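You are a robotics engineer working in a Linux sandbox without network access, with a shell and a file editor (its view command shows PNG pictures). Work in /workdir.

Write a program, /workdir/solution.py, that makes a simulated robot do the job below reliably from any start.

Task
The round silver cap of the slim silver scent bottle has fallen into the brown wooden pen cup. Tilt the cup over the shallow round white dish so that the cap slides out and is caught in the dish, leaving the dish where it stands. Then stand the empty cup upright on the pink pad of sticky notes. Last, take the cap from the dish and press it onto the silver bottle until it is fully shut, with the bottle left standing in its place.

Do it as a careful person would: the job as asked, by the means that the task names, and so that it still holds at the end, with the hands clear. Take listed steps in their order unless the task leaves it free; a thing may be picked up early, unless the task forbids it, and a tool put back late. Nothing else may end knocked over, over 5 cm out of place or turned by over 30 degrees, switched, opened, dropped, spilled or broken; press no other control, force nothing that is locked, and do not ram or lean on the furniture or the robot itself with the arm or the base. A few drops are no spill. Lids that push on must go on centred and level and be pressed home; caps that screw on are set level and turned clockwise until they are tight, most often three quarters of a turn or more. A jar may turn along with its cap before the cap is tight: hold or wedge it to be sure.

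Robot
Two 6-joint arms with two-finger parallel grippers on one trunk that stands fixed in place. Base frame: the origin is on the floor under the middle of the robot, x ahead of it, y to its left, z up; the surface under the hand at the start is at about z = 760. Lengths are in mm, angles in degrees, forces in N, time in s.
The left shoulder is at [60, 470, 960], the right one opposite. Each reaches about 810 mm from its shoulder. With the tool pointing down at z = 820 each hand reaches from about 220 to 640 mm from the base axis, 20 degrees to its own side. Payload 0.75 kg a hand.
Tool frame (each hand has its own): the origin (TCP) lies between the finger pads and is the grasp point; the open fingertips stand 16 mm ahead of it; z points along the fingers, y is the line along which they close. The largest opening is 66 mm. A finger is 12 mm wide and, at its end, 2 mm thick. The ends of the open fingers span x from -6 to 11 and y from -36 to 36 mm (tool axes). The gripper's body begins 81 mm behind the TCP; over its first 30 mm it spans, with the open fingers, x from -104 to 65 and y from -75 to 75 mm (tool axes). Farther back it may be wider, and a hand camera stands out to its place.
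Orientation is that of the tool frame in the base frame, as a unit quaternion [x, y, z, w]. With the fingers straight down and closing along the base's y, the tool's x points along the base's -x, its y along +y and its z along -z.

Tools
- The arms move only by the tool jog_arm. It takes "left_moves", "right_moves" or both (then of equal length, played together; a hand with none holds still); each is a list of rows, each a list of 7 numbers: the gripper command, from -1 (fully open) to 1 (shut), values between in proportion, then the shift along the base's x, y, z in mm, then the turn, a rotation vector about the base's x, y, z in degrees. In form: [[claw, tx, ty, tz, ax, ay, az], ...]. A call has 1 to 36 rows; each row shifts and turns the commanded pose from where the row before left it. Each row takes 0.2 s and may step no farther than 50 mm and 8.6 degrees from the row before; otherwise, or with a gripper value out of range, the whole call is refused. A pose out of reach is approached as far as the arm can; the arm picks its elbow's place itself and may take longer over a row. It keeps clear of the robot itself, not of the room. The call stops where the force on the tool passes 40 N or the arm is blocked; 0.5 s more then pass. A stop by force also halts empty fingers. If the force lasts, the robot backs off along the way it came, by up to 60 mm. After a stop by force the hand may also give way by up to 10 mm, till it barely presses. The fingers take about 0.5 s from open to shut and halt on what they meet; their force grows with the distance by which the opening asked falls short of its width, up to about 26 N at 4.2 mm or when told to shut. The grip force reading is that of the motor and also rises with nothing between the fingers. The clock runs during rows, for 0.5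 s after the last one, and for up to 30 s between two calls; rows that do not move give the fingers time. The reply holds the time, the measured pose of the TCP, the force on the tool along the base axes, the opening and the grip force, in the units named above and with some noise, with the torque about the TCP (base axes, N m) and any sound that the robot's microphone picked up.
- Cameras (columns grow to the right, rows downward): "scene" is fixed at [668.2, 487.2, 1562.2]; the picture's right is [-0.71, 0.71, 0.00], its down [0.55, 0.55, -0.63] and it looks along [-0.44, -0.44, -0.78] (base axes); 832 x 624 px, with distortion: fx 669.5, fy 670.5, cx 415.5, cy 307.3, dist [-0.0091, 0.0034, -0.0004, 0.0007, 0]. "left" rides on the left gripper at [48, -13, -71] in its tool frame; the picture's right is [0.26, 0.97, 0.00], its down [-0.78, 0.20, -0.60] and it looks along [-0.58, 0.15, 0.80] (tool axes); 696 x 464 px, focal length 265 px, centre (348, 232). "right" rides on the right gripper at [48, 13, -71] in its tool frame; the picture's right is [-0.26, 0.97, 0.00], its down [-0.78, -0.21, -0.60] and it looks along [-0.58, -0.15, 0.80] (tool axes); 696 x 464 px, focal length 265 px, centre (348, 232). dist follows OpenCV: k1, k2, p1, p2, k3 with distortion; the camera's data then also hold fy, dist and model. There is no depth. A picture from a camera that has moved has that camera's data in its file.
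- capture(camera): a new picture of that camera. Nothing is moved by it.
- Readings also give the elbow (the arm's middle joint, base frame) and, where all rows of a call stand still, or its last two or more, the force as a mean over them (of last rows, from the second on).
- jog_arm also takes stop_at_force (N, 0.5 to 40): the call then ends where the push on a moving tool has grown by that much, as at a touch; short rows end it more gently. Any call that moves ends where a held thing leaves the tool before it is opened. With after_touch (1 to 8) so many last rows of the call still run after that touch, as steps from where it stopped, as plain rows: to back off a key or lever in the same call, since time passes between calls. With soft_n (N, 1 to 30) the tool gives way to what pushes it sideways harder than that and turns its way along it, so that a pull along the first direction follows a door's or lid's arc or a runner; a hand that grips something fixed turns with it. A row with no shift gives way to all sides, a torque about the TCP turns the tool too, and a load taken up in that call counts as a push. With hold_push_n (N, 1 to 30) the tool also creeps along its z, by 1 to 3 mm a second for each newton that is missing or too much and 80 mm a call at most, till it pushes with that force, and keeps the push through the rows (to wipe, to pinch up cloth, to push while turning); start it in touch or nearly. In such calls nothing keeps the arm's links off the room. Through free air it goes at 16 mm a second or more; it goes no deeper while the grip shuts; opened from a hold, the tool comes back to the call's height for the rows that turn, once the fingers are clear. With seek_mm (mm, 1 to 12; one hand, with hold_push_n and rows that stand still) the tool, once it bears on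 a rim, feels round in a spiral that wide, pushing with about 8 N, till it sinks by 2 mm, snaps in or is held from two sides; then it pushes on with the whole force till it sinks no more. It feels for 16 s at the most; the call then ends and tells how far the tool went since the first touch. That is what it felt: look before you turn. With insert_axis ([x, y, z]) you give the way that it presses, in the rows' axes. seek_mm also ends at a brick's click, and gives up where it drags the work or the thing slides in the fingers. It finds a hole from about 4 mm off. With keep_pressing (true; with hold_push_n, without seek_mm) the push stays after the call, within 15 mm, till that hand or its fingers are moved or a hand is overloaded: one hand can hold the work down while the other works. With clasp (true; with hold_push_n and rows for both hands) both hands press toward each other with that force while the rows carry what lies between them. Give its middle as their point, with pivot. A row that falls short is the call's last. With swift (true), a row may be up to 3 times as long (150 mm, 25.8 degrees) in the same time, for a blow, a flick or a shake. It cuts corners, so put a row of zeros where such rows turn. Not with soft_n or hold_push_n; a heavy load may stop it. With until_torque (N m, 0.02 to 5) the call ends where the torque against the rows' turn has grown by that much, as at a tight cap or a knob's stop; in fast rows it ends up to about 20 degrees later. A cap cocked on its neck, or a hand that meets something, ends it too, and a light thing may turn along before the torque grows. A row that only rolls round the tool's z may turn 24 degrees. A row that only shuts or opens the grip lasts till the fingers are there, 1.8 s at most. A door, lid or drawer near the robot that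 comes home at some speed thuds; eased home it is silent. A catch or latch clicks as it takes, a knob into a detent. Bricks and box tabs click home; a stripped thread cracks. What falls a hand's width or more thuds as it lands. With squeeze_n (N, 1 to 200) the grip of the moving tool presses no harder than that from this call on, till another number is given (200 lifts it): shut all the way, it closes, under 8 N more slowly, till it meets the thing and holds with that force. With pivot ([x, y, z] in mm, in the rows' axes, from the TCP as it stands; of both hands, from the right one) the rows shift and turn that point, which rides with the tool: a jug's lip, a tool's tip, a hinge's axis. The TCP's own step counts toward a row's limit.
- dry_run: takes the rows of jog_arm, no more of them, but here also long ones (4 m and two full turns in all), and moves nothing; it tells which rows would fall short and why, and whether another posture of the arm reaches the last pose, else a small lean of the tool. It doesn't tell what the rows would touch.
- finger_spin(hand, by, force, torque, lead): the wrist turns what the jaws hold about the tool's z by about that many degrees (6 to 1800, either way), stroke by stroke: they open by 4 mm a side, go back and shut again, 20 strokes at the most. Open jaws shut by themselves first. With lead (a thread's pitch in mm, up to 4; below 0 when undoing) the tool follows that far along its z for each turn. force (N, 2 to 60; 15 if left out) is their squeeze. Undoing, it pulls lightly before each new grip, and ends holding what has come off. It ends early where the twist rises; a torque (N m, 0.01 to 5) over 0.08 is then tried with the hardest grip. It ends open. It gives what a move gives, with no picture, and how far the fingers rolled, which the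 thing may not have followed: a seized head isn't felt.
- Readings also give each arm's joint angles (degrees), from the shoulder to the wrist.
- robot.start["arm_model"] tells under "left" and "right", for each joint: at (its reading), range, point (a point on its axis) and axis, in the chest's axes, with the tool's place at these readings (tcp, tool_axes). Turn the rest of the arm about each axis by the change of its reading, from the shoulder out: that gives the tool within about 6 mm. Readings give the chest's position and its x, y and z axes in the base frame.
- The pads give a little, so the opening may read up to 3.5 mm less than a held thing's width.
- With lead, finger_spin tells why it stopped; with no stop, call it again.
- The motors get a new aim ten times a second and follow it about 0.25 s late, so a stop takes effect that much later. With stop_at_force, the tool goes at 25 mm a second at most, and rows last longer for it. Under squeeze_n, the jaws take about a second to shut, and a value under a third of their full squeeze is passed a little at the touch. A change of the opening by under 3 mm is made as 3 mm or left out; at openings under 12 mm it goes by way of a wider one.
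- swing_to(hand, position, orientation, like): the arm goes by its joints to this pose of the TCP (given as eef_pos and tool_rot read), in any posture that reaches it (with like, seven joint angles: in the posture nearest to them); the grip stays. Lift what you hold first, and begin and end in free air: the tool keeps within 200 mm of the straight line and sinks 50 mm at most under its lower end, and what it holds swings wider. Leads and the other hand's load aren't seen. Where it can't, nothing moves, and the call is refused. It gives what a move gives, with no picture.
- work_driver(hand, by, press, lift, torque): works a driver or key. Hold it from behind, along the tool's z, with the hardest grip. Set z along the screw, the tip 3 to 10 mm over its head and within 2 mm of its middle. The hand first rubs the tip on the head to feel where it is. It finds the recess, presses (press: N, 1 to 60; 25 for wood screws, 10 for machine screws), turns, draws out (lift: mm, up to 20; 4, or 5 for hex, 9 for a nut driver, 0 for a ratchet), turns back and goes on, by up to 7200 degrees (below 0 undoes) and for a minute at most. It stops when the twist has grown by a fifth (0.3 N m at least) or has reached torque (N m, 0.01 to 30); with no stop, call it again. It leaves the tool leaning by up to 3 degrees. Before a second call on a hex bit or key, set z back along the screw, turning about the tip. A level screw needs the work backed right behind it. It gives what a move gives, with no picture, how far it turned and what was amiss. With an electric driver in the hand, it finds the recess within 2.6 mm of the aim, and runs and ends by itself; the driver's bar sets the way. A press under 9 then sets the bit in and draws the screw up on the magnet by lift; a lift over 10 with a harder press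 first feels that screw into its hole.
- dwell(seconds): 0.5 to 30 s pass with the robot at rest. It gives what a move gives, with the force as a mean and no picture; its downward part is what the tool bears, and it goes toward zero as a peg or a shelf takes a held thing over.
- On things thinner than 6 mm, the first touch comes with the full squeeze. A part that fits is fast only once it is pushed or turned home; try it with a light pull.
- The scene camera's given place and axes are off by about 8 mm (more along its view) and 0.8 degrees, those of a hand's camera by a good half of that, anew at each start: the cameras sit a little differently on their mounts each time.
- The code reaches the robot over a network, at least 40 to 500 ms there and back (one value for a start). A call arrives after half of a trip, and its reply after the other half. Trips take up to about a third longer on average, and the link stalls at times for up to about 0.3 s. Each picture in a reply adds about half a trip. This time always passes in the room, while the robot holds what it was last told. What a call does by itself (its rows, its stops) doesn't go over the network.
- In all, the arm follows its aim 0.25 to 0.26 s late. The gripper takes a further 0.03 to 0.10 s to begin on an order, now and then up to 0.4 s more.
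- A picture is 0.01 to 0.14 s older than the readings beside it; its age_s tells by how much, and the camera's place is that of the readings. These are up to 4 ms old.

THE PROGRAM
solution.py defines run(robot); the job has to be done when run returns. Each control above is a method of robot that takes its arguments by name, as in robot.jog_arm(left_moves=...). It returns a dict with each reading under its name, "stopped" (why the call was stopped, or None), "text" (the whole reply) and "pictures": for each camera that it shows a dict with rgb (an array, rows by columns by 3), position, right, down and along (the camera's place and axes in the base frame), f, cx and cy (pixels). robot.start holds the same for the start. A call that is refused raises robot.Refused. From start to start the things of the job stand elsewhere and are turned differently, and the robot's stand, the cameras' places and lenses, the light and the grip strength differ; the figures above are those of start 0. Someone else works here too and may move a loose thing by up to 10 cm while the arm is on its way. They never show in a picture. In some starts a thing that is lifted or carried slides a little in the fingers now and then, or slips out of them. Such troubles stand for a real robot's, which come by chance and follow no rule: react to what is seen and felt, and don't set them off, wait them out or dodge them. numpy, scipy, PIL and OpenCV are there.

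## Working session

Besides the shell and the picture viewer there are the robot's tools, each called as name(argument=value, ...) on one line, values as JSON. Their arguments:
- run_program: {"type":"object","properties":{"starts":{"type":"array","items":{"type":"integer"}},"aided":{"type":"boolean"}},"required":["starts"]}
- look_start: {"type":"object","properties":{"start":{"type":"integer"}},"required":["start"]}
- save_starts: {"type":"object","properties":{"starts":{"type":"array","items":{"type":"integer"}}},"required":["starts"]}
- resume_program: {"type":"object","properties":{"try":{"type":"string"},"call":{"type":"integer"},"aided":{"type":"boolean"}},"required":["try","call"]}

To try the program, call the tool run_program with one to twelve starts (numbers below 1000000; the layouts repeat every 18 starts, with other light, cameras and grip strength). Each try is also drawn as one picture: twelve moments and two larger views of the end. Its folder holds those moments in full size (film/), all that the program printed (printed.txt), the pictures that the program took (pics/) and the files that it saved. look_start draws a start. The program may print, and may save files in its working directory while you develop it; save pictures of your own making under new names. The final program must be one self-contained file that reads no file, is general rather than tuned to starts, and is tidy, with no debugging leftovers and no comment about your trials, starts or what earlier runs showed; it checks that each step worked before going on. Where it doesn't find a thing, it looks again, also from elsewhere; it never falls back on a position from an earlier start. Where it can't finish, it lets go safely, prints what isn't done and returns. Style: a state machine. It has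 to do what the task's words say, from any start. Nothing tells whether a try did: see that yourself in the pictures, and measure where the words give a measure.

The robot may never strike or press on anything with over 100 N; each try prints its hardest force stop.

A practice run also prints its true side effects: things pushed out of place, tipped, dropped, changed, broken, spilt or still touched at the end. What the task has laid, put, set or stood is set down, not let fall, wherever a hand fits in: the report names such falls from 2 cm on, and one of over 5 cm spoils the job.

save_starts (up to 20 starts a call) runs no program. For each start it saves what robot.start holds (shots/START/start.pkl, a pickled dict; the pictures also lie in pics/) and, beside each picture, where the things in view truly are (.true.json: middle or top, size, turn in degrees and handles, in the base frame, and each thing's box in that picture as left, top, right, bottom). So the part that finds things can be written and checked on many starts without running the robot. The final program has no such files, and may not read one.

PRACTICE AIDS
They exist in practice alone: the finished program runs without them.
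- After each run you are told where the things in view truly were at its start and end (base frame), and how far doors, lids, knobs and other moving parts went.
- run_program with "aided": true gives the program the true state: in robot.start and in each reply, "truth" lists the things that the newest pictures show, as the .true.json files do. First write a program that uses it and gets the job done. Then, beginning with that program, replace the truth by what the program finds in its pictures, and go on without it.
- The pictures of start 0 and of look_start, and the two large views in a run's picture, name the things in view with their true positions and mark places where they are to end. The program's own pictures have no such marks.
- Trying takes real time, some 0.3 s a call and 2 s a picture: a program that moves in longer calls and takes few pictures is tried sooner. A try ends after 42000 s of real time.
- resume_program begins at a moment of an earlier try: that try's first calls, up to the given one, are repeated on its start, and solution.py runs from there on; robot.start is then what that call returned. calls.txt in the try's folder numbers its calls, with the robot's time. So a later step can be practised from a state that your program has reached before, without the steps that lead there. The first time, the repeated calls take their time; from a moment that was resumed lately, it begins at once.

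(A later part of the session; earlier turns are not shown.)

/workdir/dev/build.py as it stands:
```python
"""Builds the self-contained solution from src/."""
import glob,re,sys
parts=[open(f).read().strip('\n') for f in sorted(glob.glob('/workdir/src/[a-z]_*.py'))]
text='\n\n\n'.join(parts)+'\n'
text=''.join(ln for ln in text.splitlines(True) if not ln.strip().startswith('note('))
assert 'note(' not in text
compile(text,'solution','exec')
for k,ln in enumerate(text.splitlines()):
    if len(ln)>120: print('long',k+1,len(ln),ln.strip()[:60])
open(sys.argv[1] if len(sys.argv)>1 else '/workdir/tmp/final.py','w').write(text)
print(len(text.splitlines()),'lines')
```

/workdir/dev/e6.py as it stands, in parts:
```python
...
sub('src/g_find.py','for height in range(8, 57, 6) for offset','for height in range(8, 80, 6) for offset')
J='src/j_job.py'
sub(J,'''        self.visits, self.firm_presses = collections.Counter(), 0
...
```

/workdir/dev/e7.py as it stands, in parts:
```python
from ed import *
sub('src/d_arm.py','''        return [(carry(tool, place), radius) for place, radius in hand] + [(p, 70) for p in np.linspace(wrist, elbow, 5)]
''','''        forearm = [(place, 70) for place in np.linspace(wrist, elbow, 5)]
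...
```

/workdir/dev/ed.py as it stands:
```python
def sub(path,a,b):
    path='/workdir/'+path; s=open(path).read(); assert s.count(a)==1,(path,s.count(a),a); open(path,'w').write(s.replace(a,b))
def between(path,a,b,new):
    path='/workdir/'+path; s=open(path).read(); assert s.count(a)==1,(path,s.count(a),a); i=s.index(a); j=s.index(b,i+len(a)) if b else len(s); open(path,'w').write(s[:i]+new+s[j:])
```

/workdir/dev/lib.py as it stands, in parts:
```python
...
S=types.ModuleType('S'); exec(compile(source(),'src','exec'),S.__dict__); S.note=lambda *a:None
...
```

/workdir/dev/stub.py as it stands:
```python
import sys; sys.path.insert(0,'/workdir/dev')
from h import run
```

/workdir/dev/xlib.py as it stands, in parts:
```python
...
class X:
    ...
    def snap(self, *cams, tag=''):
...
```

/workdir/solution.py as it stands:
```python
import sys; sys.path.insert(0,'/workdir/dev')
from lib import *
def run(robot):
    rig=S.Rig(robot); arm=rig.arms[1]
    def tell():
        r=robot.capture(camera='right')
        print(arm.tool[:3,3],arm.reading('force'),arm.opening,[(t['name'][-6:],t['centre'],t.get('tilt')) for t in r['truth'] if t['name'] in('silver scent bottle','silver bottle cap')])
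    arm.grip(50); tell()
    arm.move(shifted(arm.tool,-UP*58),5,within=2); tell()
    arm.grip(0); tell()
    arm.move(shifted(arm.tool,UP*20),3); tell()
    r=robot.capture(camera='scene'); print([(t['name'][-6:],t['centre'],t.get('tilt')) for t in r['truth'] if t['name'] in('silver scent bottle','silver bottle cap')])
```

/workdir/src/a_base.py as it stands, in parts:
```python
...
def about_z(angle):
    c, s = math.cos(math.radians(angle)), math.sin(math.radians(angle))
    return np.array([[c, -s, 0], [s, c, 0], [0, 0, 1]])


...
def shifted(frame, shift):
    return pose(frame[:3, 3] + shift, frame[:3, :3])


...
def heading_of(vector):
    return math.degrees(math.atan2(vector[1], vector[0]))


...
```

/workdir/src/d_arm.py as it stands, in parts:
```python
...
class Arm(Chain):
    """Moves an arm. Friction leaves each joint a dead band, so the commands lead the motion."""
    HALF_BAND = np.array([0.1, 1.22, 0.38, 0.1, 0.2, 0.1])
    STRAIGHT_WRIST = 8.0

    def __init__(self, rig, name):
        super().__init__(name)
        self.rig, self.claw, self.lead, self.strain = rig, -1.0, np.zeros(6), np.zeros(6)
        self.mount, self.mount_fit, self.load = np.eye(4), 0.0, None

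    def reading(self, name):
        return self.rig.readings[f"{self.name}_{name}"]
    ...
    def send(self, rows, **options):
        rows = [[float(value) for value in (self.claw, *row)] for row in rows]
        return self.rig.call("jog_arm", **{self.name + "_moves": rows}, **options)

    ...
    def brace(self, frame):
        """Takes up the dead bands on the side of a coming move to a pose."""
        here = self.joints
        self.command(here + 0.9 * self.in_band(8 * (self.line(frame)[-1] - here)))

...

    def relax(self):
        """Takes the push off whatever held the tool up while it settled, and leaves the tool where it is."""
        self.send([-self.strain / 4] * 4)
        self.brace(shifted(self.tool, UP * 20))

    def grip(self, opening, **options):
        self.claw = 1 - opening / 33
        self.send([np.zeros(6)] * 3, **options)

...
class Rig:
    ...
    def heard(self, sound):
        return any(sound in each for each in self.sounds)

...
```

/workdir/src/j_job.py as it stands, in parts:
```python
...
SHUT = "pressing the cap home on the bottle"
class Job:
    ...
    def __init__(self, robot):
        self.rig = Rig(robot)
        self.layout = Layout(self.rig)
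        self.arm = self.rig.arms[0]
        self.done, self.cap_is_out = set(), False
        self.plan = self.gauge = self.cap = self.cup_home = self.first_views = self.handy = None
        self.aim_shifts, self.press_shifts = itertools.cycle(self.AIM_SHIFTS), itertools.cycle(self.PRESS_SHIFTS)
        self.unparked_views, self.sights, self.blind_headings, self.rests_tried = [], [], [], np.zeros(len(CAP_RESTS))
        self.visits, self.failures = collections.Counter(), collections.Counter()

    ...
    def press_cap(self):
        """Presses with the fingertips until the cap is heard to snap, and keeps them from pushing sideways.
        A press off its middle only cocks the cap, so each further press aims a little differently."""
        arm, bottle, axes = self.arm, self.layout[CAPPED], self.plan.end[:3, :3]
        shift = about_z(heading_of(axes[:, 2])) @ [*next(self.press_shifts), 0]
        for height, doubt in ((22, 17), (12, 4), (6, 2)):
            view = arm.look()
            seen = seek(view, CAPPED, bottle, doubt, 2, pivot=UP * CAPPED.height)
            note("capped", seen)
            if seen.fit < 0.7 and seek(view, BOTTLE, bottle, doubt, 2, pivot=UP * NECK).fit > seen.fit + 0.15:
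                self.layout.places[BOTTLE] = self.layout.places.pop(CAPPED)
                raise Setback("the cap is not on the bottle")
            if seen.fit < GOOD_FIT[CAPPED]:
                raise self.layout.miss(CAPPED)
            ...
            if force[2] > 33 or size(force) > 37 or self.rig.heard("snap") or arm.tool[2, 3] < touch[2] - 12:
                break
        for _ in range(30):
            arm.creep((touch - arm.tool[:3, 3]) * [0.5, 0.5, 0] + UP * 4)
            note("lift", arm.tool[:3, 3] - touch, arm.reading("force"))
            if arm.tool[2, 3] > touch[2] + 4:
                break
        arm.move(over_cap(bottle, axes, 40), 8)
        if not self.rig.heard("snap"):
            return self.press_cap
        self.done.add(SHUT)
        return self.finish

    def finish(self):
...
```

```bash
cd /workdir; cat > /tmp/e.py <<'EOF'
import sys; sys.path.insert(0,'/workdir/dev')
from ed import *
between('src/d_arm.py','    def relax(self):','    def grip(','''    def relax(self):
        """If something held the tool up while it settled, takes the push off that thing."""
        if self.strain[2] < -2:
            self.send([-self.strain / 4] * 4)
            self.brace(shifted(self.tool, UP * 20))

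''')
sub('src/d_arm.py','''    """Moves an arm. Friction leaves each joint a dead band, so the commands lead the motion."""
''','''    """Moves an arm. Friction leaves each joint a dead band, so the commands lead the motion.
    strain is the shift and turn that small steps have asked for beyond that, and the tool has not made."""
''')
sub('src/j_job.py','''        if not self.rig.heard("snap"):
            return self.press_cap
        self.done.add(SHUT)
        return self.finish
''','''        if self.rig.heard("snap"):
            self.done.add(SHUT)
            return self.finish
        self.silent_presses += 1
        if self.silent_presses < len(self.PRESS_SHIFTS):
            return self.press_cap
        print("The cap sits on the bottle and gives no further, but it was not heard to snap.")
        return None
''')
sub('src/j_job.py','''        shift = about_z(heading_of(axes[:, 2])) @ [*next(self.press_shifts), 0]
''','''        shift = about_z(heading_of(axes[:, 2])) @ [*self.PRESS_SHIFTS[self.silent_presses], 0]
''')
sub('src/j_job.py','''        self.aim_shifts, self.press_shifts = itertools.cycle(self.AIM_SHIFTS), itertools.cycle(self.PRESS_SHIFTS)
''','''        self.aim_shifts, self.silent_presses = itertools.cycle(self.AIM_SHIFTS), 0
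''')
EOF
python3 /tmp/e.py; diff -r old/src15 src; cp dev/stub.py solution.py; awk '/-- take_cap/{n++} n>=5' runs/097_start704/dbg.txt | grep -v " cap <\| other " | cut -c1-170 | head -40
```

```text
diff -r old/src15/d_arm.py src/d_arm.py
99c99,100
<     """Moves an arm. Friction leaves each joint a dead band, so the commands lead the motion."""
---
>     """Moves an arm. Friction leaves each joint a dead band, so the commands lead the motion.
>     strain is the shift and turn that small steps have asked for beyond that, and the tool has not made."""
105c106
<         self.rig, self.claw, self.lead = rig, -1.0, np.zeros(6)
---
>         self.rig, self.claw, self.lead, self.strain = rig, -1.0, np.zeros(6), np.zeros(6)
213a215
>         self.strain = np.zeros(6)
248a251
>         self.strain += np.concatenate(difference(self.forward(self.joints + self.lead), frames[-1]))
250a254,259
> 
>     def relax(self):
>         """If something held the tool up while it settled, takes the push off that thing."""
>         if self.strain[2] < -2:
>             self.send([-self.strain / 4] * 4)
>             self.brace(shifted(self.tool, UP * 20))
diff -r old/src15/j_job.py src/j_job.py
25c25
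<         self.aim_shifts, self.press_shifts = itertools.cycle(self.AIM_SHIFTS), itertools.cycle(self.PRESS_SHIFTS)
---
>         self.aim_shifts, self.silent_presses = itertools.cycle(self.AIM_SHIFTS), 0
455a456,458
>         note("short", (arm.tool - cap @ inverse(held))[:3, 3], arm.reading("force"), arm.strain)
>         arm.relax()
>         note("relaxed", (arm.tool - cap @ inverse(held))[:3, 3], arm.reading("force"))
596c599
<         shift = about_z(heading_of(axes[:, 2])) @ [*next(self.press_shifts), 0]
---
>         shift = about_z(heading_of(axes[:, 2])) @ [*self.PRESS_SHIFTS[self.silent_presses], 0]
621c624,628
<         if not self.rig.heard("snap"):
---
>         if self.rig.heard("snap"):
>             self.done.add(SHUT)
>             return self.finish
>         self.silent_presses += 1
>         if self.silent_presses < len(self.PRESS_SHIFTS):
623,624c630,631
<         self.done.add(SHUT)
<         return self.finish
---
>         print("The cap sits on the bottle and gives no further, but it was not heard to snap.")
>         return None
-- take_cap 193 333.5
204 short [-0.4  0.6  0.6] [-14.7, 16.3, 4.5] [0. 0. 0. 0. 0. 0.] | 
206 relaxed [ 1.8 -0.9  4.5] [-6.4, 7.1, -4.8] | 
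209 load <0.75/0.80 [480.8  23.1 808.1] h44 t89> [ 1.4 -0.8  7.6] [-0.   1.2 -0.3] 20.90 | cap [495.0, 40.0, 807.0] t92
209 purchase -3.07 | dish [496.0, 40.0, 772.0] t0
-- reach_bottle 209 348.0
-- lay_cap 209 348.0
209 plan left [  43.   50.   63.    9.   48. -112.] spare 9 pitch 70 rest=14 | 
   [call 210 jog_arm stopped in row 15 (left hand): the held thing left the tool; the commanded pose is now the measured one ['heard: thud'] ]
Setback in lay_cap: the left arm was stopped (stopped in row 15 (left hand): the held thing left the tool; the commanded pose is now the measured one).
-- recover 210 352.8
-- survey 214 365.3
215 moved [] | cup [563.0, 238.0, 822.0] t0 dish [496.0, 40.0, 772.0] t0 pad [561.0, 240.0, 765.0] t0 bottle [429.0, -139.0, 819.0] t0 cap [492.0, 50.0, 780.0] t90
-- find_cap 215 365.3
215 plan left [45. 41. 72. -0. 49. -0.] spare 31 pitch 72  | 
218 dish <0.85/0.59 [496.4  36.2 761.5] h178 t2> | dish [496.0, 40.0, 772.0] t0
218 cap 0.82 <0.97/0.55 [473.5  50.4 780.9] h-10 t89> 1.37 | cap [492.0, 50.0, 780.0] t90 dish [496.0, 40.0, 772.0] t0
218 plan left [  43.   36.   85.    2.   27. -133.] spare 25 pitch 58  | 
220 dish <0.92/0.71 [495.4  36.6 760.6] h-179 t3> | dish [496.0, 40.0, 772.0] t0
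220 cap 0.91 <0.49/0.74 [488.2  67.8 778.8] h-68 t95> 1.17 | cap [492.0, 50.0, 780.0] t90 dish [496.0, 40.0, 772.0] t0
220 plan left [ 56.  37.  92. 115. -27.  40.] spare 20 pitch 45  | 
224 dish <0.92/0.67 [493.3  39.5 761.4] h155 t2> | dish [496.0, 40.0, 772.0] t0
224 cap 0.82 <0.53/0.63 [497.7  40.2 788.3] h153 t77> 0.94 | cap [492.0, 50.0, 780.0] t90 dish [496.0, 40.0, 772.0] t0
-- reach_cap 224 395.0
224 plan left [ 53.  47.  82. -64.  32.  93.] spare 0 pitch 46 opening=36 | 
-- take_cap 228 413.1
236 short [-0.  -0.2 -0.8] [-11.1, 14.6, 6.7] [0. 0. 0. 0. 0. 0.] | 
238 relaxed [-0.1  1.  -1.3] [6.6, -10.2, -7.6] | 
241 load <0.76/0.75 [482.8  44.9 806.7] h-11 t76> [-5.1  2.  14.9] [ -0.8 -12.7  -0.8] 23.30 | cap [492.0, 50.0, 813.0] t90
241 purchase -1.58 | dish [496.0, 40.0, 772.0] t0
-- reach_bottle 241 424.9
-- lay_cap 241 424.9
241 plan left [  41.   52.   59.   11.   55. -125.] spare 9 pitch 73 rest=14 | 
244 load <0.91/0.69 [513.   55.3 855.8] h-148 t129> [  5.3  -2.5 -14.7] [ 0.5 11.6  0.7] 23.00 | cap [502.0, 50.0, 844.0] t128
244 dish <1.04/0.66 [497.   38.8 761.4] h-159 t2> | dish [496.0, 40.0, 772.0] t0
247 load <0.83/0.70 [512.6  47.1 817.2] h-149 t120> [ 0.3  0.4 -0.1] [-0.1 -0.1 -0.1] 23.00 | cap [500.0, 40.0, 809.0] t118
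247 dish <0.96/0.56 [495.9  39.2 759.4] h-135 t2> | dish [496.0, 40.0, 772.0] t0
253 load <0.92/0.70 [510.4  47.7 803.4] h-150 t120> [-0.1 -0.3 -0.3] [-0.1  0.2 -0.1] 23.00 | cap [498.0, 41.0, 795.0] t118
253 dish <0.99/0.60 [495.6  39.1 759.3] h-132 t2> | dish [496.0, 40.0, 772.0] t0
   [call 254 jog_arm stopped in row 3 (left hand): the force on the tool changed by as much as was asked; the commanded pose now lies on the row's line, as far along as t
```

```bash
cd /workdir; cat > /tmp/e.py <<'EOF'
import sys; sys.path.insert(0,'/workdir/dev')
from ed import *
sub('src/j_job.py','''        print("The cap sits on the bottle and gives no further, but it was not heard to snap.")
''','''        print("The cap is on the bottle and has been pressed all round, but it was not heard to snap.")
''')
EOF
python3 /tmp/e.py; cat >> dev/experiments.py <<'EOF'
class Deaf(S.Job):
    def __init__(self,robot):
        super().__init__(robot); self.rig.heard=lambda s:False
class Deep(S.Job):
    def take_cap(self):
        old=S.cap_approach
        S.cap_approach=lambda g: old(g)[:4]+[shifted(g,-UP*7)]
        try: return super().take_cap()
        finally: S.cap_approach=old
BY_START={700:Deep,702:Deep,704:Deep,708:Deep,706:Deaf}
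EOF
```

```text
(no output)
```

run_program(starts=[700,702,704,708,706], aided=true)

```text
start 700: the program ran to its end; ended at 362 s after 171 calls; force stops 0; side effects: none; picture: runs/099_start700/film.png
truly, at the start (base frame, mm): wooden pen cup middle [341.0, 176.0, 812.0], turned -26.0 degrees; trinket dish middle [355.0, 47.0, 772.0], turned -10.0 degrees; sticky notes middle [302.0, 380.0, 765.0], turned 169.0 degrees; silver scent bottle middle [420.0, -135.0, 819.0], turned 121.0 degrees; silver bottle cap middle [341.0, 176.0, 787.0], turned -26.0 degrees; mobile phone middle [525.0, 475.0, 765.0], turned 76.0 degrees; mug middle [595.0, -280.0, 807.0], turned -80.0 degrees; mug middle [665.0, -180.0, 807.0], turned -125.0 degrees; creased handkerchief middle [668.0, 147.0, 777.0], its own corners [[526.0, 285.0, 778.0], [528.0, 26.0, 780.0], [793.0, 20.0, 777.0], [791.0, 279.0, 781.0]], 100% lying open; teaspoon middle [490.0, -320.0, 767.0], turned -78.0 degrees; table ironing board middle [665.0, 150.0, 768.0], turned -90.0 degrees
truly, at the end (base frame, mm): wooden pen cup middle [307.0, 371.0, 822.0], turned -24.0 degrees; trinket dish middle [351.0, 48.0, 772.0], turned -10.0 degrees; sticky notes middle [302.0, 380.0, 765.0], turned 169.0 degrees; silver scent bottle middle [420.0, -135.0, 819.0], turned 121.0 degrees; silver bottle cap middle [420.0, -135.0, 886.0], turned 162.0 degrees; teaspoon middle [490.0, -320.0, 767.0], turned -78.0 degrees; mobile phone middle [525.0, 475.0, 765.0], turned 76.0 degrees
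truly, parts that move: dial turns from 0 (shut) to 355 (open) degrees: 0 at the start, 0 to 0 on the way, 0 at the end; iron heat dial turns from 0 (shut) to 270 (open) degrees: 0 at the start, 0 to 0 on the way, 0 at the end; kettle switch turns from 0 (shut) to 14 (open) degrees: 0 at the start, 0 to 0 on the way, 0 at the end; kettle lid turns from 0 (shut) to 82 (open) degrees: -0 at the start, -0 to -0 on the way, -0 at the end
+++

start 702: the program ran to its end; ended at 651 s after 306 calls; force stops 1, the hardest at 40 N; side effects: none; picture: runs/099_start702/film.png
truly, at the start (base frame, mm): wooden pen cup middle [451.0, 201.0, 812.0], turned -167.0 degrees; trinket dish middle [405.0, 81.0, 772.0], turned 174.0 degrees; sticky notes middle [421.0, 358.0, 765.0], turned 78.0 degrees; silver scent bottle middle [357.0, -24.0, 819.0], turned -131.0 degrees; silver bottle cap middle [451.0, 201.0, 787.0], turned -167.0 degrees; mobile phone middle [525.0, 475.0, 765.0], turned 76.0 degrees; power bank middle [515.0, 575.0, 771.0], turned 108.0 degrees; grey lead plug middle [641.0, 438.0, 763.0], turned 113.0 degrees; creased handkerchief middle [668.0, 147.0, 777.0], its own corners [[526.0, 285.0, 778.0], [528.0, 26.0, 780.0], [793.0, 20.0, 777.0], [791.0, 279.0, 781.0]], 100% lying open; table ironing board middle [665.0, 150.0, 768.0], turned -90.0 degrees
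truly, at the end (base frame, mm): wooden pen cup middle [424.0, 357.0, 822.0], turned -164.0 degrees; trinket dish middle [403.0, 80.0, 772.0], turned 173.0 degrees; sticky notes middle [421.0, 358.0, 765.0], turned 78.0 degrees; silver scent bottle middle [357.0, -24.0, 819.0], turned -131.0 degrees; teaspoon middle [490.0, -320.0, 767.0], turned -78.0 degrees; mobile phone middle [525.0, 475.0, 765.0], turned 76.0 degrees; power bank middle [515.0, 575.0, 771.0], turned 108.0 degrees; sponge middle [540.0, -610.0, 776.0]
truly, parts that move: dial turns from 0 (shut) to 355 (open) degrees: 0 at the start, 0 to 0 on the way, 0 at the end; kettle lid turns from 0 (shut) to 82 (open) degrees: -0 at the start, -0 to -0 on the way, -0 at the end; spray bottle trigger turns from 0 (shut) to 20 (open) degrees: -0 at the start, -0 to -0 on the way, -0 at the end; kettle switch turns from 0 (shut) to 14 (open) degrees: 0 at the start, 0 to 0 on the way, 0 at the end; desk fan vanes turns from 0 (shut) to 180 (open) degrees: 0 at the start, 0 to 0 on the way, 0 at the end
Setback in take_cap: the left arm was stopped in a small step. +++

start 704: the program ran to its end; ended at 309 s after 184 calls; force stops 0; side effects: none; picture: runs/099_start704/film.png
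truly, at the start (base frame, mm): wooden pen cup middle [422.0, 152.0, 812.0], turned -168.0 degrees; trinket dish middle [495.0, 41.0, 772.0], turned -1.0 degrees; sticky notes middle [561.0, 240.0, 765.0], turned 6.0 degrees; silver scent bottle middle [429.0, -139.0, 819.0], turned -4.0 degrees; silver bottle cap middle [422.0, 152.0, 787.0], turned -168.0 degrees; mobile phone middle [625.0, 375.0, 765.0], turned 76.0 degrees
truly, at the end (base frame, mm): wooden pen cup middle [563.0, 238.0, 822.0], turned -144.0 degrees; trinket dish middle [496.0, 40.0, 772.0], turned -2.0 degrees; sticky notes middle [561.0, 240.0, 765.0], turned 5.0 degrees; silver scent bottle middle [430.0, -138.0, 819.0], turned -4.0 degrees; silver bottle cap middle [430.0, -138.0, 886.0], turned -42.0 degrees
truly, parts that move: kitchen scale tare button slides from 0 (shut) to 2 (open) mm: -0 at the start, -0 to -0 on the way, -0 at the end; spray bottle trigger turns from 0 (shut) to 20 (open) degrees: -0 at the start, -0 to -0 on the way, -0 at the end; dial turns from 0 (shut) to 355 (open) degrees: 0 at the start, 0 to 0 on the way, 0 at the end; kettle switch turns from 0 (shut) to 14 (open) degrees: 0 at the start, 0 to 0 on the way, 0 at the end
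+++

start 708: the program ran to its end; ended at 294 s after 171 calls; force stops 0; side effects: none; picture: runs/099_start708/film.png
truly, at the start (base frame, mm): wooden pen cup middle [398.0, 193.0, 812.0], turned -29.0 degrees; trinket dish middle [425.0, 26.0, 772.0], turned 64.0 degrees; sticky notes middle [454.0, 423.0, 765.0], turned -52.0 degrees; silver scent bottle middle [404.0, -135.0, 819.0], turned -45.0 degrees; silver bottle cap middle [398.0, 193.0, 787.0], turned -29.0 degrees
truly, at the end (base frame, mm): wooden pen cup middle [452.0, 422.0, 822.0], turned 81.0 degrees; trinket dish middle [429.0, 28.0, 772.0], turned 62.0 degrees; sticky notes middle [454.0, 423.0, 765.0], turned -52.0 degrees; silver scent bottle middle [403.0, -134.0, 819.0], turned -44.0 degrees; silver bottle cap middle [403.0, -134.0, 886.0], turned -98.0 degrees
+++

start 706: the program ran to its end; ended at 502 s after 404 calls; force stops 0; side effects: none; picture: runs/099_start706/film.png
truly, at the start (base frame, mm): wooden pen cup middle [456.0, 66.0, 812.0], turned 24.0 degrees; trinket dish middle [384.0, -84.0, 772.0], turned 162.0 degrees; sticky notes middle [361.0, 178.0, 765.0], turned 98.0 degrees; silver scent bottle middle [524.0, -176.0, 819.0], turned 146.0 degrees; silver bottle cap middle [456.0, 66.0, 787.0], turned 24.0 degrees; mobile phone middle [575.0, 325.0, 765.0], turned 76.0 degrees
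truly, at the end (base frame, mm): wooden pen cup middle [363.0, 176.0, 822.0], turned -15.0 degrees; trinket dish middle [384.0, -84.0, 772.0], turned 162.0 degrees; sticky notes middle [361.0, 178.0, 765.0], turned 98.0 degrees; silver scent bottle middle [525.0, -175.0, 819.0], turned 145.0 degrees; teaspoon middle [540.0, -470.0, 767.0], turned -78.0 degrees
truly, parts that move: dial turns from 0 (shut) to 355 (open) degrees: 0 at the start, 0 to 0 on the way, 0 at the end; kettle lid turns from 0 (shut) to 82 (open) degrees: -0 at the start, -0 to -0 on the way, -0 at the end; kettle switch turns from 0 (shut) to 14 (open) degrees: 0 at the start, 0 to 0 on the way, 0 at the end
++Not done:
```

```bash
cd /workdir; echo "BY_START={}" >> dev/experiments.py; for d in runs/099_*; do echo $d $(grep -c "^-- press_cap" $d/dbg.txt); grep -h " short \| relaxed \| purchase \|^The cap\|^Setback" $d/dbg.txt | cut -c1-130; done; cd dev; python3 build.py; cd ..; cp tmp/final.py solution.py; mkdir -p old/src16; cp src/*.py old/src16/; md5sum solution.py; python3 -m pyflakes solution.py 2>&1 | head
```

```text
runs/099_start700 1
88 short [-1.8  1.1 -4.9] [-9.0, -18.6, 13.5] [ -7.4  -2.  -13.2  -0.9   0.9   0.6] | 
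90 relaxed [-1.2  2.4 -0.9] [4.1, 6.1, -2.9] | 
93 purchase 7.31 | dish [351.0, 48.0, 772.0] t0
runs/099_start702 1
129 short [ 0.6 -0.6 -6. ] [2.5, -4.2, 5.1] [-0.5  0.5 -0.6  0.1  0.1 -0. ] | 
129 relaxed [ 0.6 -0.6 -6. ] [2.5, -4.2, 5.1] | 
132 purchase 7.04 | dish [405.0, 84.0, 772.0] t0
Setback in take_cap: the left arm was stopped in a small step.
210 short [ 1.1 -1.2 -3.1] [0.9, 5.7, 28.5] [-12.6   7.4 -26.7   2.7   2.5  -1.3] | 
212 relaxed [ 1.7 -2.4 -2.2] [-1.9, 3.3, -5.2] | 
215 purchase 7.25 | dish [403.0, 80.0, 772.0] t0
runs/099_start704 1
89 short [ 0.9 -0.7 -4.4] [-10.9, 14.2, 12.1] [ -7.2   4.8 -16.6   1.7   1.9   0.2] | 
91 relaxed [ 2.2 -2.1 -3.6] [12.6, -15.1, -4.1] | 
94 purchase 6.77 | dish [496.0, 40.0, 772.0] t0
runs/099_start706 5
115 short [ 0.1 -0.1 -0.2] [-8.5, -10.1, 6.1] [0. 0. 0. 0. 0. 0.] | 
115 relaxed [ 0.1 -0.1 -0.2] [-8.5, -10.1, 6.1] | 
118 purchase 4.85 | dish [384.0, -84.0, 772.0] t0
The cap is on the bottle and has been pressed all round, but it was not heard to snap.
runs/099_start708 1
86 short [ 1.1  2.5 -3.4] [2.1, 9.2, 15.3] [ -1.5 -13.9 -19.4  -2.6   1.7  -0.6] | 
88 relaxed [ 1.7  2.4 -3.1] [2.6, 6.4, -3.8] | 
91 purchase 6.65 | dish [429.0, 28.0, 772.0] t0
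2419 lines
a951ce6c7ff23abd7abf57fe1924ec7e  solution.py
python3.13: No module named pyflakes
```

run_program(starts=[712,713,714,715,716,717,718,719,720,721,722,723], aided=false)

```text
start 712: the program ran to its end; ended at 317 s after 163 calls; force stops 0; side effects: none; picture: runs/100_start712/film.png
truly, at the start (base frame, mm): wooden pen cup middle [403.0, 294.0, 812.0], turned 66.0 degrees; trinket dish middle [530.0, 246.0, 772.0], turned 164.0 degrees; sticky notes middle [445.0, 408.0, 765.0], turned -157.0 degrees; silver scent bottle middle [510.0, 53.0, 819.0], turned 51.0 degrees; silver bottle cap middle [403.0, 294.0, 787.0], turned 66.0 degrees
truly, at the end (base frame, mm): wooden pen cup middle [442.0, 411.0, 822.0], turned -160.0 degrees; trinket dish middle [530.0, 246.0, 772.0], turned 165.0 degrees; sticky notes middle [445.0, 408.0, 765.0], turned -157.0 degrees; silver scent bottle middle [509.0, 52.0, 819.0], turned 52.0 degrees
truly, parts that move: dial turns from 0 (shut) to 355 (open) degrees: 0 at the start, 0 to 0 on the way, 0 at the end; kettle switch turns from 0 (shut) to 14 (open) degrees: 0 at the start, 0 to 0 on the way, 0 at the end
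Done: tilting the cap out of the cup into the dish
Done: standing the cup on the pad
Done: pressing the cap home on the bottle

start 713: the program ran to its end; ended at 669 s after 338 calls; force stops 0; side effects: none; picture: runs/100_start713/film.png
truly, at the start (base frame, mm): wooden pen cup middle [415.0, 67.0, 812.0], turned 141.0 degrees; trinket dish middle [431.0, -117.0, 772.0], turned -87.0 degrees; sticky notes middle [544.0, 11.0, 765.0], turned -156.0 degrees; silver scent bottle middle [429.0, -221.0, 819.0], turned -70.0 degrees; silver bottle cap middle [415.0, 67.0, 787.0], turned 141.0 degrees; mobile phone middle [625.0, 275.0, 765.0], turned 76.0 degrees
truly, at the end (base frame, mm): wooden pen cup middle [546.0, 12.0, 822.0], turned 150.0 degrees; trinket dish middle [431.0, -117.0, 772.0], turned -87.0 degrees; sticky notes middle [544.0, 11.0, 765.0], turned -156.0 degrees; silver scent bottle middle [429.0, -221.0, 819.0], turned -70.0 degrees; silver bottle cap middle [429.0, -221.0, 886.0], turned 120.0 degrees
truly, parts that move: dial turns from 0 (shut) to 355 (open) degrees: 0 at the start, 0 to 0 on the way, 0 at the end; kettle lid turns from 0 (shut) to 82 (open) degrees: -0 at the start, -0 to -0 on the way, -0 at the end
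Setback in reach_dish: the cup is not made out in the fingers.
Setback in put_cup_down: the right arm has no free way.
Setback in put_cup_down: the right arm has no free way.
Setback in put_cup_down: the right arm has no free way.
Setback in lower_load: the right arm has no free way.
Done: tilting the cap out of the cup into the dish
Done: standing the cup on the pad
Done: pressing the cap home on the bottle

start 714: the program ran to its end; ended at 391 s after 212 calls; force stops 0; side effects: none; picture: runs/100_start714/film.png
truly, at the start (base frame, mm): wooden pen cup middle [433.0, 176.0, 812.0], turned 36.0 degrees; trinket dish middle [447.0, 10.0, 772.0], turned -36.0 degrees; sticky notes middle [460.0, 312.0, 765.0], turned -97.0 degrees; silver scent bottle middle [464.0, -138.0, 819.0], turned 40.0 degrees; silver bottle cap middle [433.0, 176.0, 787.0], turned 36.0 degrees; mobile phone middle [575.0, 425.0, 765.0], turned 76.0 degrees; power bank middle [565.0, 525.0, 771.0], turned 108.0 degrees
truly, at the end (base frame, mm): wooden pen cup middle [464.0, 311.0, 822.0], turned 114.0 degrees; trinket dish middle [447.0, 10.0, 772.0], turned -36.0 degrees; sticky notes middle [460.0, 312.0, 765.0], turned -97.0 degrees; silver scent bottle middle [461.0, -135.0, 819.0], turned 45.0 degrees
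truly, parts that move: dial turns from 0 (shut) to 355 (open) degrees: 0 at the start, 0 to 0 on the way, 0 at the end; kettle switch turns from 0 (shut) to 14 (open) degrees: 0 at the start, 0 to 0 on the way, 0 at the end; kettle lid turns from 0 (shut) to 82 (open) degrees: -0 at the start, -0 to -0 on the way, -0 at the end
Done: tilting the cap out of the cup into the dish
Done: standing the cup on the pad
Done: pressing the cap home on the bottle

start 715: the program ran to its end; ended at 359 s after 186 calls; force stops 0; side effects: none; picture: runs/100_start715/film.png
truly, at the start (base frame, mm): wooden pen cup middle [418.0, 260.0, 812.0], turned 153.0 degrees; trinket dish middle [347.0, 86.0, 772.0], turned 91.0 degrees; sticky notes middle [411.0, 409.0, 765.0], turned 82.0 degrees; silver scent bottle middle [457.0, -38.0, 819.0], turned -30.0 degrees; silver bottle cap middle [418.0, 260.0, 787.0], turned 153.0 degrees; mobile phone middle [525.0, 525.0, 765.0], turned 76.0 degrees; creased handkerchief middle [668.0, 197.0, 777.0], its own corners [[526.0, 335.0, 778.0], [528.0, 76.0, 780.0], [793.0, 70.0, 777.0], [791.0, 329.0, 781.0]], 100% lying open; table ironing board middle [665.0, 200.0, 768.0], turned -90.0 degrees; grey lead plug middle [641.0, 488.0, 763.0], turned 113.0 degrees; power bank middle [515.0, 625.0, 771.0], turned 108.0 degrees
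truly, at the end (base frame, mm): wooden pen cup middle [414.0, 412.0, 822.0], turned -70.0 degrees; trinket dish middle [348.0, 85.0, 772.0], turned 91.0 degrees; sticky notes middle [411.0, 409.0, 765.0], turned 82.0 degrees; silver scent bottle middle [458.0, -37.0, 819.0], turned -30.0 degrees; mobile phone middle [525.0, 525.0, 765.0], turned 76.0 degrees; power bank middle [515.0, 625.0, 771.0], turned 108.0 degrees; sponge middle [540.0, -560.0, 776.0]; teaspoon middle [490.0, -270.0, 767.0], turned -78.0 degrees
truly, parts that move: kettle lid turns from 0 (shut) to 82 (open) degrees: -0 at the start, -0 to -0 on the way, -0 at the end; dial turns from 0 (shut) to 355 (open) degrees: 0 at the start, 0 to 0 on the way, 0 at the end; spray bottle trigger turns from 0 (shut) to 20 (open) degrees: -0 at the start, -0 to -0 on the way, -0 at the end; kettle switch turns from 0 (shut) to 14 (open) degrees: 0 at the start, 0 to 0 on the way, 0 at the end; iron heat dial turns from 0 (shut) to 270 (open) degrees: 0 at the start, 0 to 0 on the way, 0 at the end
Done: tilting the cap out of the cup into the dish
Done: standing the cup on the pad
Done: pressing the cap home on the bottle

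start 716: the program ran to its end; ended at 441 s after 224 calls; force stops 0; side effects: none; picture: runs/100_start716/film.png
truly, at the start (base frame, mm): wooden pen cup middle [487.0, 248.0, 812.0], turned 91.0 degrees; trinket dish middle [471.0, 95.0, 772.0], turned 118.0 degrees; sticky notes middle [380.0, 324.0, 765.0], turned 115.0 degrees; silver scent bottle middle [424.0, -116.0, 819.0], turned -115.0 degrees; silver bottle cap middle [487.0, 248.0, 787.0], turned 91.0 degrees; teaspoon middle [540.0, -270.0, 767.0], turned -78.0 degrees; mug middle [645.0, -230.0, 807.0], turned -80.0 degrees; mug middle [715.0, -130.0, 807.0], turned -125.0 degrees
truly, at the end (base frame, mm): wooden pen cup middle [382.0, 313.0, 822.0], turned 48.0 degrees; trinket dish middle [471.0, 95.0, 772.0], turned 118.0 degrees; sticky notes middle [380.0, 324.0, 765.0], turned 115.0 degrees; silver scent bottle middle [424.0, -116.0, 819.0], turned -115.0 degrees; silver bottle cap middle [424.0, -116.0, 886.0], turned 125.0 degrees
truly, parts that move: iron heat dial turns from 0 (shut) to 270 (open) degrees: 0 at the start, 0 to 0 on the way, 0 at the end; dial turns from 0 (shut) to 355 (open) degrees: 0 at the start, 0 to 0 on the way, 0 at the end; kettle lid turns from 0 (shut) to 82 (open) degrees: -0 at the start, -0 to -0 on the way, -0 at the end; spray bottle trigger turns from 0 (shut) to 20 (open) degrees: -0 at the start, -0 to -0 on the way, -0 at the end; desk fan vanes turns from 0 (shut) to 180 (open) degrees: 0 at the start, 0 to 0 on the way, 0 at the end; kettle switch turns from 0 (shut) to 14 (open) degrees: 0 at the start, 0 to 0 on the way, 0 at the end
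Done: tilting the cap out of the cup into the dish
Done: standing the cup on the pad
Done: pressing the cap home on the bottle

start 717: the program ran to its end; ended at 393 s after 198 calls; force stops 0; side effects: none; picture: runs/100_start717/film.png
truly, at the start (base frame, mm): wooden pen cup middle [443.0, 166.0, 812.0], turned 102.0 degrees; trinket dish middle [468.0, 6.0, 772.0], turned -1.0 degrees; sticky notes middle [396.0, 339.0, 765.0], turned -74.0 degrees; silver scent bottle middle [404.0, -95.0, 819.0], turned 124.0 degrees; silver bottle cap middle [443.0, 166.0, 787.0], turned 102.0 degrees; mobile phone middle [575.0, 425.0, 765.0], turned 76.0 degrees
truly, at the end (base frame, mm): wooden pen cup middle [399.0, 340.0, 822.0], turned 144.0 degrees; trinket dish middle [468.0, 6.0, 772.0], turned -1.0 degrees; sticky notes middle [396.0, 339.0, 765.0], turned -74.0 degrees; silver scent bottle middle [404.0, -95.0, 819.0], turned 124.0 degrees
truly, parts that move: dial turns from 0 (shut) to 355 (open) degrees: 0 at the start, 0 to 0 on the way, 0 at the end; kettle switch turns from 0 (shut) to 14 (open) degrees: 0 at the start, 0 to 0 on the way, 0 at the end; kettle lid turns from 0 (shut) to 82 (open) degrees: -0 at the start, -0 to -0 on the way, -0 at the end; spray bottle trigger turns from 0 (shut) to 20 (open) degrees: -0 at the start, -0 to -0 on the way, -0 at the end
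Done: tilting the cap out of the cup into the dish
Done: standing the cup on the pad
Done: pressing the cap home on the bottle

start 718: the program ran to its end; ended at 318 s after 163 calls; force stops 0; side effects: none; picture: runs/100_start718/film.png
truly, at the start (base frame, mm): wooden pen cup middle [341.0, 176.0, 812.0], turned -26.0 degrees; trinket dish middle [355.0, 47.0, 772.0], turned -10.0 degrees; sticky notes middle [302.0, 380.0, 765.0], turned 169.0 degrees; silver scent bottle middle [420.0, -135.0, 819.0], turned 121.0 degrees; silver bottle cap middle [341.0, 176.0, 787.0], turned -26.0 degrees; mug middle [595.0, -280.0, 807.0], turned -80.0 degrees; teaspoon middle [490.0, -320.0, 767.0], turned -78.0 degrees; mug middle [665.0, -180.0, 807.0], turned -125.0 degrees
truly, at the end (base frame, mm): wooden pen cup middle [303.0, 373.0, 822.0], turned -38.0 degrees; trinket dish middle [355.0, 47.0, 772.0], turned -10.0 degrees; sticky notes middle [302.0, 380.0, 765.0], turned 169.0 degrees; silver scent bottle middle [420.0, -135.0, 819.0], turned 122.0 degrees; silver bottle cap middle [420.0, -135.0, 886.0], turned -77.0 degrees; teaspoon middle [490.0, -320.0, 767.0], turned -78.0 degrees
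truly, parts that move: dial turns from 0 (shut) to 355 (open) degrees: 0 at the start, 0 to 0 on the way, 0 at the end; kettle switch turns from 0 (shut) to 14 (open) degrees: 0 at the start, 0 to 0 on the way, 0 at the end; kettle lid turns from 0 (shut) to 82 (open) degrees: -0 at the start, -0 to -0 on the way, -0 at the end
Done: tilting the cap out of the cup into the dish
Done: standing the cup on the pad
Done: pressing the cap home on the bottle

start 719: the program ran to its end; ended at 450 s after 235 calls; force stops 0; side effects: none; picture: runs/100_start719/film.png
truly, at the start (base frame, mm): wooden pen cup middle [397.0, 133.0, 812.0], turned -86.0 degrees; trinket dish middle [472.0, -9.0, 772.0], turned -107.0 degrees; sticky notes middle [457.0, 238.0, 765.0], turned -90.0 degrees; silver scent bottle middle [420.0, -122.0, 819.0], turned 131.0 degrees; silver bottle cap middle [397.0, 133.0, 787.0], turned -86.0 degrees
truly, at the end (base frame, mm): wooden pen cup middle [462.0, 235.0, 822.0], turned -33.0 degrees; trinket dish middle [472.0, -9.0, 772.0], turned -108.0 degrees; sticky notes middle [457.0, 238.0, 765.0], turned -90.0 degrees; silver scent bottle middle [420.0, -122.0, 819.0], turned 131.0 degrees; silver bottle cap middle [420.0, -122.0, 886.0], turned -12.0 degrees; teaspoon middle [540.0, -370.0, 767.0], turned -78.0 degrees
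truly, parts that move: dial turns from 0 (shut) to 355 (open) degrees: 0 at the start, 0 to 0 on the way, 0 at the end; kettle switch turns from 0 (shut) to 14 (open) degrees: 0 at the start, 0 to 0 on the way, 0 at the end; kettle lid turns from 0 (shut) to 82 (open) degrees: -0 at the start, -0 to -0 on the way, -0 at the end
Done: tilting the cap out of the cup into the dish
Done: standing the cup on the pad
Done: pressing the cap home on the bottle

start 720: the program ran to its end; ended at 339 s after 171 calls; force stops 0; side effects: none; picture: runs/100_start720/film.png
truly, at the start (base frame, mm): wooden pen cup middle [451.0, 201.0, 812.0], turned -167.0 degrees; trinket dish middle [405.0, 81.0, 772.0], turned 174.0 degrees; sticky notes middle [421.0, 358.0, 765.0], turned 78.0 degrees; silver scent bottle middle [357.0, -24.0, 819.0], turned -131.0 degrees
truly, at the end (base frame, mm): wooden pen cup middle [426.0, 355.0, 822.0], turned 118.0 degrees; trinket dish middle [405.0, 81.0, 772.0], turned 174.0 degrees; sticky notes middle [421.0, 358.0, 765.0], turned 78.0 degrees; silver scent bottle middle [357.0, -24.0, 819.0], turned -131.0 degrees; teaspoon middle [490.0, -320.0, 767.0], turned -78.0 degrees; mobile phone middle [525.0, 475.0, 765.0], turned 76.0 degrees; power bank middle [515.0, 575.0, 771.0], turned 108.0 degrees
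truly, parts that move: iron heat dial turns from 0 (shut) to 270 (open) degrees: 0 at the start, 0 to 0 on the way, 0 at the end; dial turns from 0 (shut) to 355 (open) degrees: 0 at the start, 0 to 0 on the way, 0 at the end; kettle lid turns from 0 (shut) to 82 (open) degrees: -0 at the start, -0 to -0 on the way, -0 at the end
Done: tilting the cap out of the cup into the dish
Done: standing the cup on the pad
Done: pressing the cap home on the bottle

start 721: the program ran to its end; ended at 414 s after 210 calls; force stops 0; side effects: none; picture: runs/100_start721/film.png
truly, at the start (base frame, mm): wooden pen cup middle [376.0, 305.0, 812.0], turned 68.0 degrees; trinket dish middle [344.0, 154.0, 772.0], turned 90.0 degrees; sticky notes middle [368.0, 562.0, 765.0], turned 72.0 degrees; silver scent bottle middle [363.0, -66.0, 819.0], turned -52.0 degrees; silver bottle cap middle [376.0, 305.0, 787.0], turned 68.0 degrees; mobile phone middle [525.0, 575.0, 765.0], turned 76.0 degrees; teaspoon middle [490.0, -220.0, 767.0], turned -78.0 degrees; mug middle [595.0, -180.0, 807.0], turned -80.0 degrees; mug middle [665.0, -80.0, 807.0], turned -125.0 degrees
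truly, at the end (base frame, mm): wooden pen cup middle [368.0, 561.0, 822.0], turned 136.0 degrees; trinket dish middle [344.0, 154.0, 772.0], turned 91.0 degrees; sticky notes middle [368.0, 562.0, 765.0], turned 72.0 degrees; silver scent bottle middle [363.0, -66.0, 819.0], turned -51.0 degrees; sponge middle [540.0, -510.0, 776.0]; mobile phone middle [525.0, 575.0, 765.0], turned 76.0 degrees
truly, parts that move: dial turns from 0 (shut) to 355 (open) degrees: 0 at the start, 0 to 0 on the way, 0 at the end; iron heat dial turns from 0 (shut) to 270 (open) degrees: 0 at the start, 0 to 0 on the way, 0 at the end; spray bottle trigger turns from 0 (shut) to 20 (open) degrees: -0 at the start, -0 to -0 on the way, -0 at the end; desk fan vanes turns from 0 (shut) to 180 (open) degrees: 0 at the start, 0 to 0 on the way, 0 at the end; desk fan speed dial turns from 0 (shut) to 120 (open) degrees: 0 at the start, 0 to 0 on the way, 0 at the end; kettle switch turns from 0 (shut) to 14 (open) degrees: 0 at the start, 0 to 0 on the way, 0 at the end
Done: tilting the cap out of the cup into the dish
Done: standing the cup on the pad
Done: pressing the cap home on the bottle

start 722: the program ran to its end; ended at 421 s after 204 calls; force stops 0; side effects: none; picture: runs/100_start722/film.png
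truly, at the start (base frame, mm): wooden pen cup middle [422.0, 152.0, 812.0], turned -168.0 degrees; trinket dish middle [495.0, 41.0, 772.0], turned -1.0 degrees; sticky notes middle [561.0, 240.0, 765.0], turned 6.0 degrees; silver scent bottle middle [429.0, -139.0, 819.0], turned -4.0 degrees
truly, at the end (base frame, mm): wooden pen cup middle [560.0, 237.0, 822.0], turned 142.0 degrees; trinket dish middle [495.0, 41.0, 772.0], turned -2.0 degrees; sticky notes middle [561.0, 240.0, 765.0], turned 6.0 degrees; silver scent bottle middle [429.0, -139.0, 819.0], turned -4.0 degrees; silver bottle cap middle [429.0, -139.0, 886.0], turned 154.0 degrees
truly, parts that move: kitchen scale tare button slides from 0 (shut) to 2 (open) mm: -0 at the start, -0 to -0 on the way, -0 at the end
Done: tilting the cap out of the cup into the dish
Done: standing the cup on the pad
Done: pressing the cap home on the bottle

start 723: the program ran to its end; ended at 586 s after 342 calls; force stops 0; side effects: none; picture: runs/100_start723/film.png
truly, at the start (base frame, mm): wooden pen cup middle [423.0, 146.0, 812.0], turned -29.0 degrees; trinket dish middle [466.0, -8.0, 772.0], turned 115.0 degrees; sticky notes middle [443.0, 295.0, 765.0], turned -97.0 degrees; silver scent bottle middle [471.0, -178.0, 819.0], turned -50.0 degrees
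truly, at the end (base frame, mm): wooden pen cup middle [445.0, 296.0, 822.0], turned 36.0 degrees; trinket dish middle [468.0, -9.0, 772.0], turned 115.0 degrees; sticky notes middle [443.0, 295.0, 765.0], turned -96.0 degrees; silver scent bottle middle [471.0, -178.0, 819.0], turned -50.0 degrees; silver bottle cap middle [471.0, -178.0, 886.0], turned 83.0 degrees
truly, parts that move: dial turns from 0 (shut) to 355 (open) degrees: 0 at the start, 0 to 0 on the way, 0 at the end
Done: tilting the cap out of the cup into the dish
Done: standing the cup on the pad
Done: pressing the cap home on the bottle
```

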